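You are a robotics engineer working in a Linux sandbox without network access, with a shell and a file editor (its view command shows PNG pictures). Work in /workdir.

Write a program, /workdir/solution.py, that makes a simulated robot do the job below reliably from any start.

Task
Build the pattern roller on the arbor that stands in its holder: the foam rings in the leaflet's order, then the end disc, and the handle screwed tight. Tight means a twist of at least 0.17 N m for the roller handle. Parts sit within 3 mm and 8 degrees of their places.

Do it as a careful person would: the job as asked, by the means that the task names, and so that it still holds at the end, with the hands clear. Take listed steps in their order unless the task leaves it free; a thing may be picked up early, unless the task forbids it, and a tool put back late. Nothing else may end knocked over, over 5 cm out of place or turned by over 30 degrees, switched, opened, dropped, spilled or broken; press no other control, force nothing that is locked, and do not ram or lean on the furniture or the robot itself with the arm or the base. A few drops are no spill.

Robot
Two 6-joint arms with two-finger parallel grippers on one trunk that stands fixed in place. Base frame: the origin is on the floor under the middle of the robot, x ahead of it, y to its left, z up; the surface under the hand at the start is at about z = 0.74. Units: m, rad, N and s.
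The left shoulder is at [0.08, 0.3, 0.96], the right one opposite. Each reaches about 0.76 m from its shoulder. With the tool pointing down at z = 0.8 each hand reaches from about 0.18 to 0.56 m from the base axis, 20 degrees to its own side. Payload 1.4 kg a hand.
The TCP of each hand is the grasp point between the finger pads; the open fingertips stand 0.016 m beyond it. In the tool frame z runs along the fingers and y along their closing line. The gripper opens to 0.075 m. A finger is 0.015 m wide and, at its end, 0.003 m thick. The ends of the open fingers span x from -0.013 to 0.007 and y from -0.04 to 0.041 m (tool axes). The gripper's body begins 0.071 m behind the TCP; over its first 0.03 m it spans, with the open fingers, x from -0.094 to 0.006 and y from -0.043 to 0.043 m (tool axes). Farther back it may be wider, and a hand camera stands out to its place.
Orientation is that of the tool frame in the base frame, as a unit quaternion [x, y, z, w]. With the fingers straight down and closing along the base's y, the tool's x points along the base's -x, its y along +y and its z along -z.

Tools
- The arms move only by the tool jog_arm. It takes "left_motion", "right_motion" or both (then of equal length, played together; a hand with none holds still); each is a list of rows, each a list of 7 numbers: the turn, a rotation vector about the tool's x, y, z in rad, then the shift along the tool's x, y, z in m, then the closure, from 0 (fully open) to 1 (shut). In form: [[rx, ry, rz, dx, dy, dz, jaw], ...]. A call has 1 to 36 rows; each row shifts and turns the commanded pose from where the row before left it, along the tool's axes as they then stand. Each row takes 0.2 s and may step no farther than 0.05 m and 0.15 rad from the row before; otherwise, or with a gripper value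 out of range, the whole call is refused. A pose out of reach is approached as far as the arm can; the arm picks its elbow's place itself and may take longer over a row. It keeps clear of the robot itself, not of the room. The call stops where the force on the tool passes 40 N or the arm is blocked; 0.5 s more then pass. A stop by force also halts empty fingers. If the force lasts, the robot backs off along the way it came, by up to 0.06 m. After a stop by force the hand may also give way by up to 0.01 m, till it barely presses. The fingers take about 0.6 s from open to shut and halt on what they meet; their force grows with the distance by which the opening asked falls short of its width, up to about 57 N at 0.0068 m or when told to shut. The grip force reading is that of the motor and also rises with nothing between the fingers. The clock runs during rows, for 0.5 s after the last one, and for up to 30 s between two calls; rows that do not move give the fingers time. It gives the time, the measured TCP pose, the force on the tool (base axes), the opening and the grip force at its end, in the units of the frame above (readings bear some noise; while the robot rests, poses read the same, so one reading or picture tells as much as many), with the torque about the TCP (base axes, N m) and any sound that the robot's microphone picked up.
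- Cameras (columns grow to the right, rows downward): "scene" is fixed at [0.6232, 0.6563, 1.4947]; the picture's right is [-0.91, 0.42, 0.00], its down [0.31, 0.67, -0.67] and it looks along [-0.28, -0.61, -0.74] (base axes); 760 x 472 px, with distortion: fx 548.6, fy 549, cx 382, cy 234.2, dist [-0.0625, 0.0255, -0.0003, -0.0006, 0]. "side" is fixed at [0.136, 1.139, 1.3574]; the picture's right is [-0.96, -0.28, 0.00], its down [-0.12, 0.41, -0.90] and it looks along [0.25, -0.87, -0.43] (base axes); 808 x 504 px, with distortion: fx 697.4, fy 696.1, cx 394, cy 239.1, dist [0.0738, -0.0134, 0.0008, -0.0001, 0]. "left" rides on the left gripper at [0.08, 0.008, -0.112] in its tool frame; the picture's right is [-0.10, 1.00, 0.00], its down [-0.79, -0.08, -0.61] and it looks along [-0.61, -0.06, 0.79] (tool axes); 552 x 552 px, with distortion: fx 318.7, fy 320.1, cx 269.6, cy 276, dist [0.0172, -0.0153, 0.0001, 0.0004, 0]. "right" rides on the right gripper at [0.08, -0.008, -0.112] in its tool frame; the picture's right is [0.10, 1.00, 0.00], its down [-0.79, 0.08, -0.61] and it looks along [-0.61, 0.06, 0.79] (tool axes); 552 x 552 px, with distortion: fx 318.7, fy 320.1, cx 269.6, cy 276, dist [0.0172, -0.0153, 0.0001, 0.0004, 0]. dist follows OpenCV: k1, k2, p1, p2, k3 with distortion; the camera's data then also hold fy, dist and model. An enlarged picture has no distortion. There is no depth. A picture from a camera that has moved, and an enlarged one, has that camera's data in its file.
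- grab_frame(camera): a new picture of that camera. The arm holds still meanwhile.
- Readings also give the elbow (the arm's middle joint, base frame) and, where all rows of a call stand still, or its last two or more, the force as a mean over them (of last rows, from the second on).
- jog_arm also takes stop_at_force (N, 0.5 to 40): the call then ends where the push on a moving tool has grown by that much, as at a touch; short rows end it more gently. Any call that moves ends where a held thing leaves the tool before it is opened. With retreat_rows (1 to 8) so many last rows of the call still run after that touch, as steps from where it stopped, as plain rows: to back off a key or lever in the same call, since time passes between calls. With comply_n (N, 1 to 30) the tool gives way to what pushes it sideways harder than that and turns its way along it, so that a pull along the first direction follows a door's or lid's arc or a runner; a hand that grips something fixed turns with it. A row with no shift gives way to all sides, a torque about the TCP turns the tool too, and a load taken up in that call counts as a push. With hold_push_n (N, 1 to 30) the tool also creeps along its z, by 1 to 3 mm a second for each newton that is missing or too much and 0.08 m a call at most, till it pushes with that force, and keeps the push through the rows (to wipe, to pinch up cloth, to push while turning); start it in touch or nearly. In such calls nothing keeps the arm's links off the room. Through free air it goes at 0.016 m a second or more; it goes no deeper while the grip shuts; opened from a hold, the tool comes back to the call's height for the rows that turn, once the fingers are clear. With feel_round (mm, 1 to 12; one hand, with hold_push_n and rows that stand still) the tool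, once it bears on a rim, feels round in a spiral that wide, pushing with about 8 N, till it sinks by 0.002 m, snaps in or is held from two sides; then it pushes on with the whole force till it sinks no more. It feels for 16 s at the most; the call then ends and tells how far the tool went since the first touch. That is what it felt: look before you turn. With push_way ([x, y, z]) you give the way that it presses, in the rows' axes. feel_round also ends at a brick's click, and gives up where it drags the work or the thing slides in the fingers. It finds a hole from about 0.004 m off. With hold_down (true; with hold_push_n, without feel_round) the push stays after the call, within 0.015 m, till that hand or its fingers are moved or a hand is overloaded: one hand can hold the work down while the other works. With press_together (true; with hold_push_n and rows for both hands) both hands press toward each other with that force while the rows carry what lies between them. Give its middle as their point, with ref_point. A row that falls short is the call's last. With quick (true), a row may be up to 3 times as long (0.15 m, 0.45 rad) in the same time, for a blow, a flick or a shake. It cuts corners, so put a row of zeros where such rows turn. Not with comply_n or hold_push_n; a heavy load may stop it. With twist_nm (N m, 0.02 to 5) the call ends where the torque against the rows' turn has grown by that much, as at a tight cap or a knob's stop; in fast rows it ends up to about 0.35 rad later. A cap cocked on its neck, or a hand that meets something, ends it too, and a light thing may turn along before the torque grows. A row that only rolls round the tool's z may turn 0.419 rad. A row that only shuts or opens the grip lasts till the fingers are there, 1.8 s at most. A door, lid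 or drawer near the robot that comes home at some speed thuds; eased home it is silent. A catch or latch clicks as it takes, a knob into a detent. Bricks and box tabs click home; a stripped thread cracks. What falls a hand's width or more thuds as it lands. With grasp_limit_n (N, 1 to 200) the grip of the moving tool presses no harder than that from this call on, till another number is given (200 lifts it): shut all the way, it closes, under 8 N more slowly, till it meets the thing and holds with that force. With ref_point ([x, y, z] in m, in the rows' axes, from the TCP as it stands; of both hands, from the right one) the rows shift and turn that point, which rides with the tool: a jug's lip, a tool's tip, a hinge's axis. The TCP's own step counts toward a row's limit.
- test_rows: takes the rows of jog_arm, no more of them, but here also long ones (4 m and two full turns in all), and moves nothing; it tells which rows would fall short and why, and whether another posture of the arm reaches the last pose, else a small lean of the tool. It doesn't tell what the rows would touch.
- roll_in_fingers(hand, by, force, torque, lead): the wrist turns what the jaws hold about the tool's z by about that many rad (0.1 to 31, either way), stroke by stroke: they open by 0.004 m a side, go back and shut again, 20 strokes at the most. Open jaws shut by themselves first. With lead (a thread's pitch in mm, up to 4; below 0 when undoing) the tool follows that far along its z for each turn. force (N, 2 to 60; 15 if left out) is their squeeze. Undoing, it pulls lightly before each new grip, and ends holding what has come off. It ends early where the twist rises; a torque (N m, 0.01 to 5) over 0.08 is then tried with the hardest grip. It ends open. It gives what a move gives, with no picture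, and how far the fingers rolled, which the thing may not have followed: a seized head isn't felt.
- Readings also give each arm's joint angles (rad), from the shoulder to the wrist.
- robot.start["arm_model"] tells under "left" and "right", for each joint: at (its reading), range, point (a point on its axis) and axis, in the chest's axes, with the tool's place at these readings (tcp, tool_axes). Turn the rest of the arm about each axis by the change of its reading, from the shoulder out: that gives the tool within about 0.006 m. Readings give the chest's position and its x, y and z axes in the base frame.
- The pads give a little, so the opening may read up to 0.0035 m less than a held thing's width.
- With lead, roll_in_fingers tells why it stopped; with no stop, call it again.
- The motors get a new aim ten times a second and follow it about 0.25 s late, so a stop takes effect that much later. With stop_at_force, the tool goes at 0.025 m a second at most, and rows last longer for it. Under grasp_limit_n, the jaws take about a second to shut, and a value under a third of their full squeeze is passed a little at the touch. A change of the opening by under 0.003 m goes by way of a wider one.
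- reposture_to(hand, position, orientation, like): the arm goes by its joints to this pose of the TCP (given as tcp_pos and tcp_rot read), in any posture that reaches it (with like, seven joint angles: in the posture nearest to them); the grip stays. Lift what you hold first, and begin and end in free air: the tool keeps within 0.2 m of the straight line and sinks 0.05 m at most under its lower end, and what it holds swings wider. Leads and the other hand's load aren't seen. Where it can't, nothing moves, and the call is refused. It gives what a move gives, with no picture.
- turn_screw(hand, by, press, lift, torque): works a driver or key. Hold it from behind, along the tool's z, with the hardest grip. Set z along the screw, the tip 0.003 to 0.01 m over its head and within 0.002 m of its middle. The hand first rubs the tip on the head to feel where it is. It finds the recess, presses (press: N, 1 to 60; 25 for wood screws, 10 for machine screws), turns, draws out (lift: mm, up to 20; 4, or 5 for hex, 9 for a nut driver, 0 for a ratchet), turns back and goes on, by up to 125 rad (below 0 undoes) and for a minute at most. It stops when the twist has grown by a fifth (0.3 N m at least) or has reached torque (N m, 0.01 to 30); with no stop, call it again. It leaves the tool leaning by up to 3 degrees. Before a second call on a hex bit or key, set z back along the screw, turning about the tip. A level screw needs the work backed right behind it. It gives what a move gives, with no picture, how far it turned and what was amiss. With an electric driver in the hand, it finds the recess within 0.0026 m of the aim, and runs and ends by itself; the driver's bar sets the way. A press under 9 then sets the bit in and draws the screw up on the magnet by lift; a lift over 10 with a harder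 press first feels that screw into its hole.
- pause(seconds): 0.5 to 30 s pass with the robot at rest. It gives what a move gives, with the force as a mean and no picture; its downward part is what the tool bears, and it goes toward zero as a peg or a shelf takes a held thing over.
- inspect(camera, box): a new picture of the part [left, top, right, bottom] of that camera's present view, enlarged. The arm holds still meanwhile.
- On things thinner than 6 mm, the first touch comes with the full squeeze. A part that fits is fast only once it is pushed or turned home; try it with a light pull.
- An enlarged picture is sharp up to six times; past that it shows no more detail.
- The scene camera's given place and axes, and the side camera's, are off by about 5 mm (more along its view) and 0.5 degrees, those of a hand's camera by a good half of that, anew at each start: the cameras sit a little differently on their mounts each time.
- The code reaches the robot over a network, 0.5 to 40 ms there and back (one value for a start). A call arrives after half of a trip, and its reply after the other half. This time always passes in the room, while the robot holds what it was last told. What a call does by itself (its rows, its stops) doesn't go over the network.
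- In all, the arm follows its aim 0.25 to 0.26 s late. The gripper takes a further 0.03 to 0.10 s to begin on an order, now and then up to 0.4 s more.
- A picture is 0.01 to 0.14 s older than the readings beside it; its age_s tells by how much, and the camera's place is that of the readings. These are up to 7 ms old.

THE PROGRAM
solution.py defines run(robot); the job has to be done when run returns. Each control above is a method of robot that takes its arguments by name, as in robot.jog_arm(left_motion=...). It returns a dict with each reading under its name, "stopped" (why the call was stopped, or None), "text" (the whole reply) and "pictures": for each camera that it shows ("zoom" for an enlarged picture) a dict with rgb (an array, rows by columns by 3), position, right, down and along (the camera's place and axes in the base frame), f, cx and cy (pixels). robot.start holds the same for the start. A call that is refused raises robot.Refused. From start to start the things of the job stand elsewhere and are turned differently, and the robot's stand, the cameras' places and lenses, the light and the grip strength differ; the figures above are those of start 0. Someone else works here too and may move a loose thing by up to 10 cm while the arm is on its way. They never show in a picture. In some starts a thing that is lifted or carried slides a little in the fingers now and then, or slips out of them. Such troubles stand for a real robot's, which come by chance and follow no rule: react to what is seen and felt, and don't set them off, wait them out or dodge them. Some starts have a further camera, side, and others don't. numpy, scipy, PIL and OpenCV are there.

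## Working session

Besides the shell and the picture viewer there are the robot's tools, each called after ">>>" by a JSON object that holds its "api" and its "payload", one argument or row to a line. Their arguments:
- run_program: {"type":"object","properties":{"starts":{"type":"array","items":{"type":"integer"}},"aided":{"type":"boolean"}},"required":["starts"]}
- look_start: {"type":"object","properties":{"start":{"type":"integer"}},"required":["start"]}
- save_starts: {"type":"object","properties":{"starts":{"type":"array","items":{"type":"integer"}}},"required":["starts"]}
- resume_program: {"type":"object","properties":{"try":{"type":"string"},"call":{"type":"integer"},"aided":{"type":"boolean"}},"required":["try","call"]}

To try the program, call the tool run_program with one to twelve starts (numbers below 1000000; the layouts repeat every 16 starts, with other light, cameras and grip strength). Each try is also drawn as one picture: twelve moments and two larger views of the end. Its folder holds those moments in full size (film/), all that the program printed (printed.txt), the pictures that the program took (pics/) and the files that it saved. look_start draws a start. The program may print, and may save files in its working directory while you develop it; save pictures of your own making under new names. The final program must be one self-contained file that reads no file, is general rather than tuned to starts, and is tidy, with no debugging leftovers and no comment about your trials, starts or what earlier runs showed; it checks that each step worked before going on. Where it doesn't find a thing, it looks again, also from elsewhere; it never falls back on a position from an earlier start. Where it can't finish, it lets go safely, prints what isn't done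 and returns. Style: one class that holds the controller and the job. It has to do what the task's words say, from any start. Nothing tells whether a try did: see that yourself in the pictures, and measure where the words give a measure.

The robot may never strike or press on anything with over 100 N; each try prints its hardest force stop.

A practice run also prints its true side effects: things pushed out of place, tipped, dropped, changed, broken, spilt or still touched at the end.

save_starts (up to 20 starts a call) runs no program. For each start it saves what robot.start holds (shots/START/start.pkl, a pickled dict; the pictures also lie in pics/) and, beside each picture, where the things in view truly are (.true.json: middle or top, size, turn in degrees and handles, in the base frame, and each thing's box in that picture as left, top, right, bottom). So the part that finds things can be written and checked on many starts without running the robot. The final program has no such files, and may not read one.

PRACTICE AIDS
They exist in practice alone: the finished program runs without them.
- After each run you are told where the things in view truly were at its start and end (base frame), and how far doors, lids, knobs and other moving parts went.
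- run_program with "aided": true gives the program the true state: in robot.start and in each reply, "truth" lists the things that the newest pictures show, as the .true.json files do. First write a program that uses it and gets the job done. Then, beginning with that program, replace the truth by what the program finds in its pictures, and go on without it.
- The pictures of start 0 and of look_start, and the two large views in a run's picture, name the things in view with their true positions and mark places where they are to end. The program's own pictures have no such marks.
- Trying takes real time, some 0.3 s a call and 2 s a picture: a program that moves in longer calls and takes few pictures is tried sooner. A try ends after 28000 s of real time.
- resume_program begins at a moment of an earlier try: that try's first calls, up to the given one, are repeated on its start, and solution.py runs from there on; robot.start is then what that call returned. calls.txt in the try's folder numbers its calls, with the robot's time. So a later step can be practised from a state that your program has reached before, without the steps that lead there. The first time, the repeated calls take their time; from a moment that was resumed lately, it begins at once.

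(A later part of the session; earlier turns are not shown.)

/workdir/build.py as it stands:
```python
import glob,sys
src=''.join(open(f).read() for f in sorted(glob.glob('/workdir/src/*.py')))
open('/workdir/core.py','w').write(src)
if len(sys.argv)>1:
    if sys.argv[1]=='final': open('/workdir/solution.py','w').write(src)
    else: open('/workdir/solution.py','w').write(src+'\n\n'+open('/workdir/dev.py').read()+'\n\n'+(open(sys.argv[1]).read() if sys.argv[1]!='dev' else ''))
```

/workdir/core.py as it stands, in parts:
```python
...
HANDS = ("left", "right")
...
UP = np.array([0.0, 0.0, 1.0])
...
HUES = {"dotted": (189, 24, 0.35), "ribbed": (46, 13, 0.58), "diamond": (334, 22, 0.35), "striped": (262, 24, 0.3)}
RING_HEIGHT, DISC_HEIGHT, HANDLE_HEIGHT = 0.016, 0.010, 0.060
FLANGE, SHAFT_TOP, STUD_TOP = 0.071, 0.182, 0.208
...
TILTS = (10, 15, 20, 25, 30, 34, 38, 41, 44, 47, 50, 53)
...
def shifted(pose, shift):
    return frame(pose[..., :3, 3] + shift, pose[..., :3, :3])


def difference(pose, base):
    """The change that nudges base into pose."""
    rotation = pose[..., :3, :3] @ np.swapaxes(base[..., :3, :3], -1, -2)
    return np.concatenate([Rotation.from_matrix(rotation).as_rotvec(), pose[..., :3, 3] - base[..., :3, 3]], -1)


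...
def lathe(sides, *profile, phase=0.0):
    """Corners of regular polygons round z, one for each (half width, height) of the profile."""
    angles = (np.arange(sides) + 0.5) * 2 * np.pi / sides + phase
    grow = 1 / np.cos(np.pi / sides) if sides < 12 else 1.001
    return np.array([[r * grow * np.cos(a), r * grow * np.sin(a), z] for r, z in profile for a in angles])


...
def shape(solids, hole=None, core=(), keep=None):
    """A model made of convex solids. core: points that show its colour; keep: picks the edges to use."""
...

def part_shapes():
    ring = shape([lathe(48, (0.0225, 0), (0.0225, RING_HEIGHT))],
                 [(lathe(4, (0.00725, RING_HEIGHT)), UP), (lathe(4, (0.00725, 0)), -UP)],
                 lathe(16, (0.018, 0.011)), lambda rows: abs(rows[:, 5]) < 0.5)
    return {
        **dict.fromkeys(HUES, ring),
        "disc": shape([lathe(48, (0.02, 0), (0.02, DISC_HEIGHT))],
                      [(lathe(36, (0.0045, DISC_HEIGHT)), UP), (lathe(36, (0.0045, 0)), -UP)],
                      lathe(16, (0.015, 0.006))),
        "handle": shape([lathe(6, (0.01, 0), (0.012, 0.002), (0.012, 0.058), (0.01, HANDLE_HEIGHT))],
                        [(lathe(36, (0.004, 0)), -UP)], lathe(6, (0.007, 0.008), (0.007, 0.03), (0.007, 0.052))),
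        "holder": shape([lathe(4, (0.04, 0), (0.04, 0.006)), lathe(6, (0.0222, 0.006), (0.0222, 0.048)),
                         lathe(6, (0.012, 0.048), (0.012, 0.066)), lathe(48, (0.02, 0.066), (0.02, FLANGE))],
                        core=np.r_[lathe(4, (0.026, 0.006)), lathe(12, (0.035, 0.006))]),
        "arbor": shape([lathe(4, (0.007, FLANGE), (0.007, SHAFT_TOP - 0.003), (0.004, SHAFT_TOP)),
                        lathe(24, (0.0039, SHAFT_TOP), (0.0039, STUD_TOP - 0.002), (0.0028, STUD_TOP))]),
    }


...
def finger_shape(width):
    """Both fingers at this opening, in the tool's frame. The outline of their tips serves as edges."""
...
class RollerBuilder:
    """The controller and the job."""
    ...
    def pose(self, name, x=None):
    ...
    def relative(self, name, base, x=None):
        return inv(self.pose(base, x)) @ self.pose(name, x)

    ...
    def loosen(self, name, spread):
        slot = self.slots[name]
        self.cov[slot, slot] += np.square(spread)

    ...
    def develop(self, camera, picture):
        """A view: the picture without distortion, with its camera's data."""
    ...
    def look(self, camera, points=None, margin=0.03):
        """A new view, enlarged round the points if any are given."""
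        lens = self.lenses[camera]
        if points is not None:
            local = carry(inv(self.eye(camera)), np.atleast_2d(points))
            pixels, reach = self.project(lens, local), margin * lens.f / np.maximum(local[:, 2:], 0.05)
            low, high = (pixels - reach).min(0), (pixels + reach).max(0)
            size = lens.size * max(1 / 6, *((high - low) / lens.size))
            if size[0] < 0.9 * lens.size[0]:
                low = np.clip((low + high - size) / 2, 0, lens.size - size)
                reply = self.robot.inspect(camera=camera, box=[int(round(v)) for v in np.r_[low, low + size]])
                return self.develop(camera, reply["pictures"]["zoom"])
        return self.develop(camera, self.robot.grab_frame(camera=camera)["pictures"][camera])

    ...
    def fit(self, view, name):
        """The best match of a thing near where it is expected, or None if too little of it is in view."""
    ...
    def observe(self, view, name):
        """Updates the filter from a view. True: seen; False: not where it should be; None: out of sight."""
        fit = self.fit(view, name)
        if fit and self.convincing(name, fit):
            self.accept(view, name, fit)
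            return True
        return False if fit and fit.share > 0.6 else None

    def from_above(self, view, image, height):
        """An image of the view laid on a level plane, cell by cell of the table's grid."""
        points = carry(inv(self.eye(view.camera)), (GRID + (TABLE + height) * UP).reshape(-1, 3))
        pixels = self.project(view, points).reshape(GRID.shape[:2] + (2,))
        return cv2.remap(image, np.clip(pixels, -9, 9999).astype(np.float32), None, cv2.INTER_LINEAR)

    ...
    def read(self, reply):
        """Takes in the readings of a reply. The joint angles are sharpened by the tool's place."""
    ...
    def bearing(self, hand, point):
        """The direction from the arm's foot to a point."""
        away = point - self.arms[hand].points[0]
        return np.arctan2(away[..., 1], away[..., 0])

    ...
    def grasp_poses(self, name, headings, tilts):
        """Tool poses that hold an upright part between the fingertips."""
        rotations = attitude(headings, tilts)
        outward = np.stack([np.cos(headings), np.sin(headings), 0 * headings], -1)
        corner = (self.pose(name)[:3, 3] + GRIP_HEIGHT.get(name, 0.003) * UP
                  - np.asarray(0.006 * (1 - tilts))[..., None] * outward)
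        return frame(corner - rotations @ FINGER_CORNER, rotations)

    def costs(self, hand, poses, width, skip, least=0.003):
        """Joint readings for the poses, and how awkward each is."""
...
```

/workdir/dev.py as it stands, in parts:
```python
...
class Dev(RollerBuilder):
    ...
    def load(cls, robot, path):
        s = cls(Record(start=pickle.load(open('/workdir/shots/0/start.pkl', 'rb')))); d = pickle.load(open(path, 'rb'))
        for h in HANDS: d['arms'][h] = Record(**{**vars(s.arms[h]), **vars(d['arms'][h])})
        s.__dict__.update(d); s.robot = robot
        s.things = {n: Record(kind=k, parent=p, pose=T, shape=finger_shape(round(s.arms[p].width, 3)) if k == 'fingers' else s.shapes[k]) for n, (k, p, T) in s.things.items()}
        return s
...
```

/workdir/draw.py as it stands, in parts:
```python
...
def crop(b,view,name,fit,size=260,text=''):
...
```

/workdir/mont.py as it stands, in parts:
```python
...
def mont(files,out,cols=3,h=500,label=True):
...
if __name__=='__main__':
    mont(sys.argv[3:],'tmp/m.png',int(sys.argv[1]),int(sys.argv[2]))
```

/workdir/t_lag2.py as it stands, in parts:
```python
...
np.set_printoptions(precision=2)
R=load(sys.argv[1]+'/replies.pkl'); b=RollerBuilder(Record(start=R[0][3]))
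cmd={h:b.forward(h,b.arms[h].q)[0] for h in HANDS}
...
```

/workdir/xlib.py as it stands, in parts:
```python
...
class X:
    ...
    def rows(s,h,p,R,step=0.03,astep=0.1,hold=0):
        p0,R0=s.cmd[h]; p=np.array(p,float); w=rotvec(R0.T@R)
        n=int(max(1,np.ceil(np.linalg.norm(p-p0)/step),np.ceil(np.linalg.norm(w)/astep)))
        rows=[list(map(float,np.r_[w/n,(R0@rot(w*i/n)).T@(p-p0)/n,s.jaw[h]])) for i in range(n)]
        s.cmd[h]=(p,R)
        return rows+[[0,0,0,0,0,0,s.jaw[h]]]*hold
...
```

View /workdir/tmp/m.png

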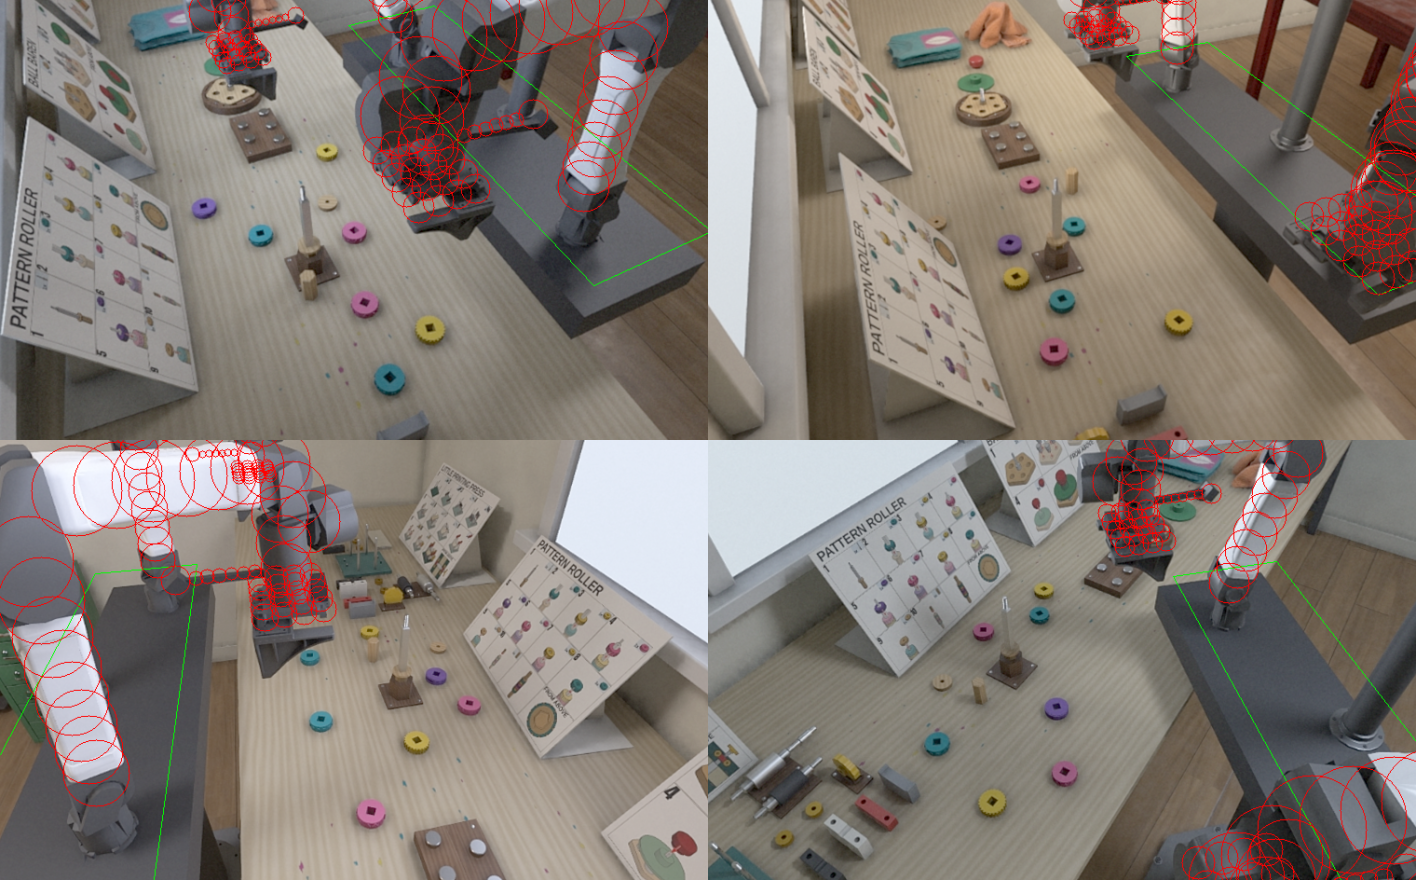

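```bash
cd /workdir && cat mont.py; sed -i "s#'tmp/m.png'#'/workdir/tmp/m.png'#" mont.py; cd runs/007_start0/dbg; python3 /workdir/mont.py 4 350 0019* 0024* 0031*ring* 0041*ring* 0057* 0061* 0068*ring* 0078*ring* 0093* 0111*ring* 0111*arbor* 0088*
```

```text
import sys,cv2,numpy as np
def mont(files,out,cols=3,h=500,label=True):
    ims=[]
    for f in files:
        im=cv2.imread(f) if isinstance(f,str) else f
        im=cv2.resize(im,(int(im.shape[1]*h/im.shape[0]),h),interpolation=cv2.INTER_AREA if im.shape[0]>h else cv2.INTER_CUBIC)
        if label and isinstance(f,str): cv2.putText(im,f.split('/')[-1][:-4],(5,18),0,0.6,(0,255,255),1)
        ims.append(im)
    rows=[np.hstack(ims[i:i+cols]) for i in range(0,len(ims),cols)]
    W=max(r.shape[1] for r in rows)
    cv2.imwrite(out,np.vstack([np.pad(r,((0,0),(0,W-r.shape[1]),(0,0))) for r in rows]))
if __name__=='__main__':
    mont(sys.argv[3:],'tmp/m.png',int(sys.argv[1]),int(sys.argv[2]))
```

View /workdir/tmp/m.png

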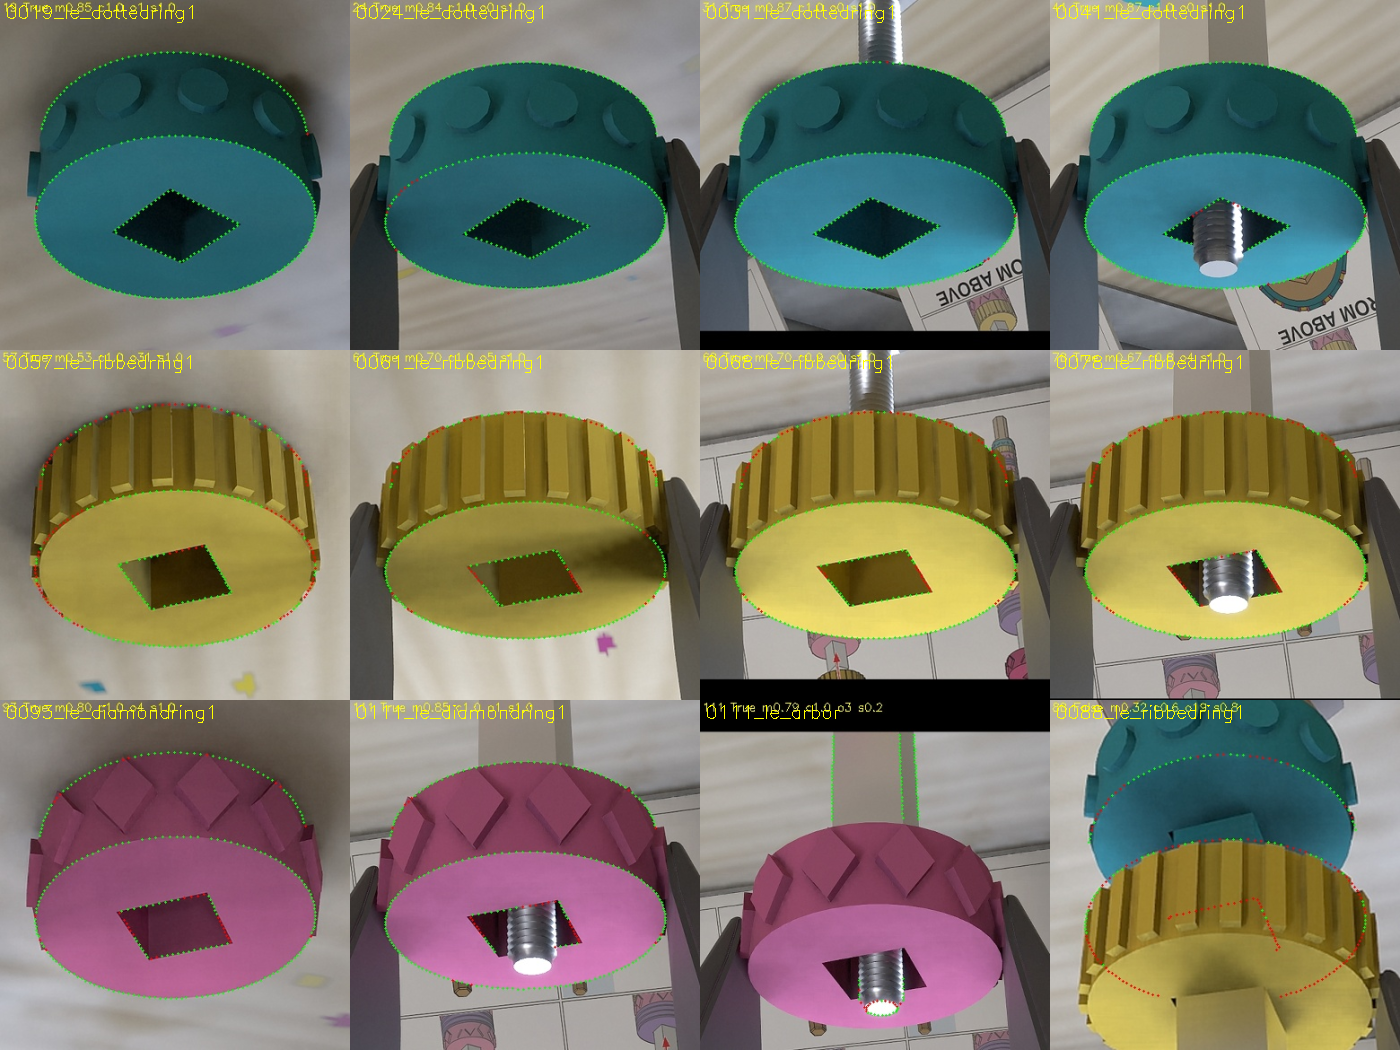

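```bash
cd /workdir && cat > rp.py <<'EOF'
"""offline helpers: load a snapshot, step through recorded calls"""
import pickle,sys,glob,os,json,numpy as np,cv2
from core import *
import draw
np.set_printoptions(precision=1, suppress=True, linewidth=220, floatmode='fixed')
def six(d): return f'{np.degrees(d[:3])} {d[3:]*1e3}'
def loadall(p):
    f=open(p,'rb'); out=[]
    while True:
        try: out.append(pickle.load(f))
        except (EOFError,pickle.UnpicklingError): return out
def rundir(n): return glob.glob(f'/workdir/runs/{int(n):03d}_*')[0]
def snapshot(path):
    s=RollerBuilder(Record(start=pickle.load(open('/workdir/shots/0/start.pkl','rb')))); d=pickle.load(open(path,'rb'))
    for h in HANDS: d['arms'][h]=Record(**{**vars(s.arms[h]),**vars(d['arms'][h])})
    s.__dict__.update(d)
    s.things={n:Record(kind=k,parent=p,pose=T,shape=finger_shape(round(s.arms[p].width,3)) if k=='fingers' else s.shapes[k]) for n,(k,p,T) in s.things.items()}
    return s
def snap(run,n): return snapshot(sorted(glob.glob(rundir(run)+f'/snap/{n:04d}_*'))[0])
_R={}
def replies(run):
    if run not in _R: _R[run]={r[0]:r for r in loadall(rundir(run)+'/replies.pkl')}
    return _R[run]
def picture(run,n,cam=None):
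    _,name,k,r=replies(run)[n]
    if n==0: return cam,r['pictures'][cam]
    key='zoom' if name=='inspect' else k['camera']
    f=glob.glob(rundir(run)+f'/pics/{n:03d}_*.png')[0]
    return k['camera'],{**r['pictures'][key],'rgb':cv2.imread(f)[...,::-1]}
def advance(b,run,a,z):
    for n in range(a+1,z+1):
        _,name,k,r=replies(run)[n]
        if name not in('inspect','grab_frame'): b.read(r)
def view(b,run,n,cam=None): return b.develop(*picture(run,n,cam))
EOF
python3 - <<'EOF'
s=open('/workdir/src/a_head.py').read()
a=s.index('def part_shapes'); b=s.index('        "disc": shape(')
s=s[:a]+'''def ring_shape(*bulge):
    return shape([lathe(48, (0.0225, 0), *bulge, (0.0225, RING_HEIGHT))],
                 [(lathe(4, (0.00735, RING_HEIGHT)), UP), (lathe(4, (0.00735, 0)), -UP)],
                 lathe(16, (0.018, 0.011)), lambda rows: abs(rows[:, 5]) < 0.5)


def part_shapes():
    return {
        **dict.fromkeys(HUES, ring_shape()),
        "ribbed": ring_shape((0.0238, 0.0011), (0.0238, RING_HEIGHT - 0.0011)),
'''+s[b:]
open('/workdir/src/a_head.py','w').write(s)
EOF
python3 build.py; cat > t1.py <<'EOF'
from rp import *
from mont import mont
b=snap(7,52); ims=[]; last=52; n='ribbed ring 1'
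for k in (54,57):
    advance(b,7,last,k); last=k; v=view(b,7,k); f=b.fit(v,n); ims.append(draw.crop(b,v,n,f,390)); b.observe(v,n); print(k,f.match,f.odd)
b=snap(7,61); last=61; b.loosen(n,[.02,.02,.02,.003,.003,.003])
for k in (61,63,68,73,78):
    advance(b,7,last,k); last=k; v=view(b,7,k); f=b.fit(v,n); ims.append(draw.crop(b,v,n,f,390)); b.observe(v,n); print(k,f.match,f.odd,six(difference(b.relative(n,'left'),b.things[n].pose)))
mont(ims,'tmp/m.png',4,350)
b=snap(7,125); name='striped ring 1'
swings, tilts = (np.radians(grid).ravel() for grid in np.meshgrid(np.arange(-100, 101, 10), TILTS, indexing="ij"))
part,arbor=b.pose(name),b.pose('arbor')
for hand in HANDS:
    print(hand,b.x[b.slots[hand+' offsets']]*1e3,b.x[b.slots[hand+' base']]*1e3)
    headings = b.bearing(hand, part[:3, 3]) + swings
    g=b.grasp_poses(name, headings, tilts)
    ends = b.bearing(hand, arbor[:3, 3]) + swings
    over = shifted(b.grasp_poses(name, ends, tilts), arbor[:3, 3] - part[:3, 3] + (STUD_TOP + 0.025) * UP)
    for P,w,sk in ((g,.068,(name,'table')),(over,.05,b.stack+['arbor'])):
        c=b.costs(hand,P,w,sk)[1].reshape(-1,len(TILTS)).T
        for t,r in zip(TILTS,c):
            if np.isfinite(r).any(): print(t,' '.join('%4.1f'%v if v<99 else '   -' for v in r))
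        print()
EOF
python3 t1.py
```

```text
54 0.15312641050314205 1.7114561806451059Traceback (most recent call last):
  File "/workdir/t1.py", line 5, in <module>
    advance(b,7,last,k); last=k; v=view(b,7,k); f=b.fit(v,n); ims.append(draw.crop(b,v,n,f,390)); b.observe(v,n); print(k,f.match,f.odd)
                                   ~~~~^^^^^^^
  File "/workdir/rp.py", line 34, in view
    def view(b,run,n,cam=None): return b.develop(*picture(run,n,cam))
                                                  ~~~~~~~^^^^^^^^^^^
  File "/workdir/rp.py", line 28, in picture
    f=glob.glob(rundir(run)+f'/pics/{n:03d}_*.png')[0]
      ~~~~~~~~~~~~~~~~~~~~~~~~~~~~~~~~~~~~~~~~~~~~~^^^
IndexError: list index out of range
```

View /workdir/tmp/m.png

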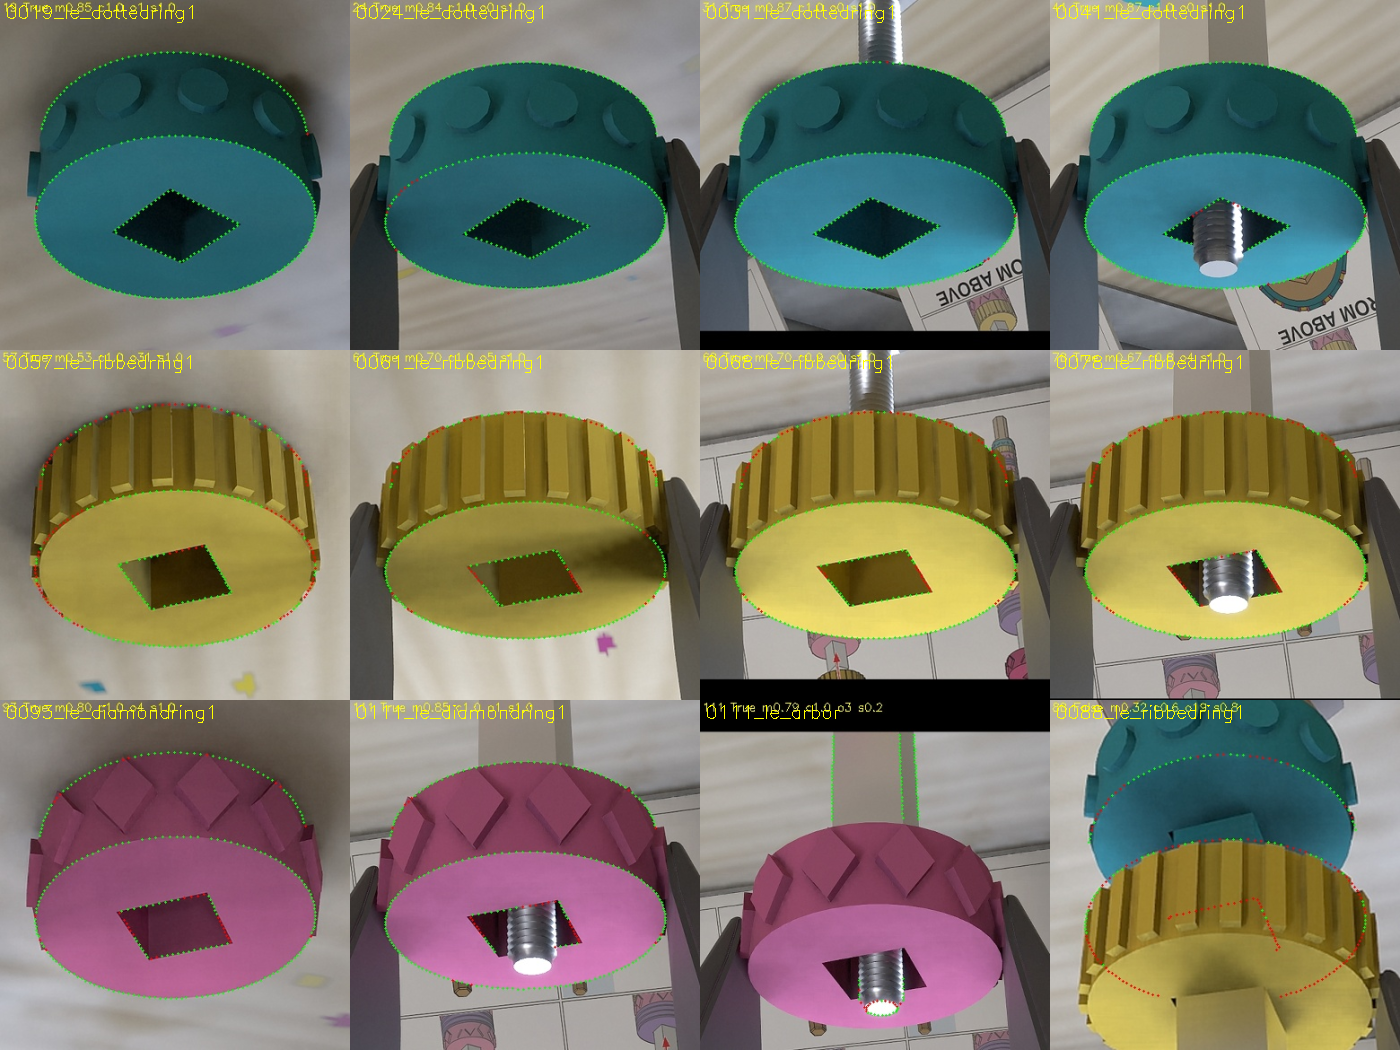

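```bash
cd /workdir && ls runs/007_start0/pics | grep png | tr '\n' ' '; grep -c . runs/007_start0/calls.txt; grep "inspect\|grab" runs/007_start0/calls.txt | cut -d' ' -f1 | tr '\n' ' '
```

```text
000_left.png 000_right.png 000_scene.png 000_side.png 004_left.png 007_left.png 009_left.png 013_right.png 016_right.png 018_right.png 023_left.png 025_zoom.png 032_zoom.png 034_zoom.png 040_zoom.png 046_zoom.png 052_zoom.png 053_zoom.png 054_zoom.png 064_zoom.png 068_left.png 072_zoom.png 077_zoom.png 079_zoom.png 085_zoom.png 091_zoom.png 097_zoom.png 098_zoom.png 099_zoom.png 108_zoom.png 112_left.png 114_zoom.png 122_zoom.png 124_zoom.png 130_zoom.png 134_zoom.png 138_zoom.png 139_zoom.png 140_zoom.png 149_zoom.png 125
3 5 7 10 12 14 17 19 24 26 31 36 41 42 43 51 54 57 61 63 68 73 78 79 80 88 91 93 100 102 107 111 114 115 116 124 
```

```bash
cd /workdir && python3 - <<'EOF'
s=open('rp.py').read()
s=s.replace("""    f=glob.glob(rundir(run)+f'/pics/{n:03d}_*.png')[0]
""","""    f=picfile(run,n)
""").replace("def picture(","""def picfile(run,n):
    calls=[i for i,r in replies(run).items() if r[1] in('inspect','grab_frame')]
    files=sorted(glob.glob(rundir(run)+'/pics/*.png'),key=lambda f:int(os.path.basename(f).split('_')[0]))
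    return files[len(files)-len(calls):][calls.index(n)]
def picture(""")
open('rp.py','w').write(s)
EOF
python3 t1.py
```

```text
54 0.6759166619952193 5.287383739347772
57 0.5875172456529076 4.99779628608991
61 0.6382194236190486 0.07682035662792108 [ 0.1 -0.7 -0.2] [-1.6 -0.6  2.8]
63 0.6904865828224223 0.25990411682027376 [ 0.1 -0.7 -0.2] [-1.6 -0.6  2.8]
68 0.6223020890949967 0.17217016839586957 [ 0.1 -0.7 -0.2] [-1.6 -0.6  2.8]
73 0.5716226364085788 0.1328243114437193 [ 0.0 -0.7 -0.2] [-1.6 -0.6  2.8]
78 0.5706336245162928 0.047063276400803655 [ 0.0 -0.7 -0.3] [-1.6 -0.6  2.8]
left [ -5.1  -4.7  -0.7 -71.6 -31.9 -38.9] [  6.0  -8.0   2.6 -12.7   1.4   0.7]

15    -    -    -    -    -    -    -    -    -  1.6  1.5  1.6    -    -    -    -    -    -    -    -    -
20    -    -    -    -    -    -  0.4  0.0  0.0  0.0  0.0  0.0  0.0  0.0  0.3  1.3    -    -    -    -    -
25    -    -    -    -    -  0.1  0.0  0.0  0.0  0.0  0.0  0.0  0.0  0.0  0.0  0.0  1.1    -    -    -    -
30    -    -    -    -  0.3  0.0  0.0  0.0  0.0  0.0  0.0  0.0  0.0  0.0  0.0  0.0  0.2    -    -    -    -
34    -    -    -    -  0.0  0.0  0.0  0.0  0.0  0.0  0.0  0.0  0.0  0.0  0.0  0.0  0.0    -    -    -    -
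38    -    -    -    -  0.0  0.0  0.0  0.0  0.0  0.0  0.0  0.0  0.0  0.0  0.0  0.0  0.0  0.9    -    -    -
41    -    -    -  1.1  0.0  0.0  0.0  0.0  0.0  0.0  0.0  0.0  0.0  0.0  0.0  0.0  0.0  0.6    -    -    -
44    -    -    -  0.7  0.0  0.0  0.0  0.0  0.0  0.0  0.0  0.0  0.0  0.0  0.0  0.0  0.0  0.3    -    -    -
47    -    -    -  0.5  0.0  0.0  0.0  0.0  0.0  0.0  0.0  0.0  0.0  0.0  0.0  0.0  0.0  0.2    -    -    -
50    -    -    -  0.3  0.0  0.0  0.0  0.0  0.0  0.0  0.0  0.0  0.0  0.0  0.0  0.0  0.0  0.1    -    -    -
53    -    -    -  0.2  0.0  0.0  0.0  0.0  0.0  0.0  0.0  0.0  0.0  0.0  0.0  0.0  0.0  0.0    -    -    -

right [ -4.4   1.9  -7.4 -22.1 -16.7   3.7] [  7.3 -18.0  -2.2  -3.7   0.1  -8.0]
25    -    -    -    -    -    -  6.4  5.6  5.3  5.2  5.2  5.2  5.3  5.6  6.4    -    -    -    -    -    -
30    -    -    -    -    -  5.8  5.2  5.2  5.2  5.2  5.2  5.2  5.2  5.2  5.2  5.8    -    -    -    -    -
34    -    -    -    -  6.7  5.2  5.2  5.2  5.2  5.2  5.2  5.2  5.2  5.2  5.2  5.2  6.9    -    -    -    -
38    -    -    -    -  5.9  6.0  6.0  6.0  6.0  6.0  6.0  6.0  6.0  6.0  6.0  6.0  6.5    -    -    -    -
41    -    -    -    -  5.7  6.0  6.0  6.0  6.0  6.0  6.0  6.0  6.0  6.0  6.0  6.0  6.2    -    -    -    -
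44    -    -    -    -  5.9  6.0  6.0  6.0  6.0  6.0  6.0  6.0  6.0  6.0  6.0  6.0  6.0    -    -    -    -
47    -    -    -    -  6.6  6.2  6.2  6.2  6.2  6.2  6.2  6.2  6.2  6.2  6.2  6.2  6.2    -    -    -    -
50    -    -    -    -  7.8  7.0  7.0  7.0  7.0  7.0  7.0  7.0  7.0  7.0  7.0  7.0  7.0    -    -    -    -
```

```bash
cd /workdir && cat > t2.py <<'EOF'
from rp import *
b=snap(7,15); a=np.clip(b.room*5000,0,255).astype(np.uint8); v=view(b,7,0,'scene'); p=b.from_above(v,v.rgb,0)[...,::-1]
im=np.vstack([cv2.cvtColor(a,cv2.COLOR_GRAY2BGR),p]); cv2.imwrite('tmp/m.png',cv2.resize(im,None,fx=2,fy=2))
EOF
python3 t2.py
```

```text
(no output)
```

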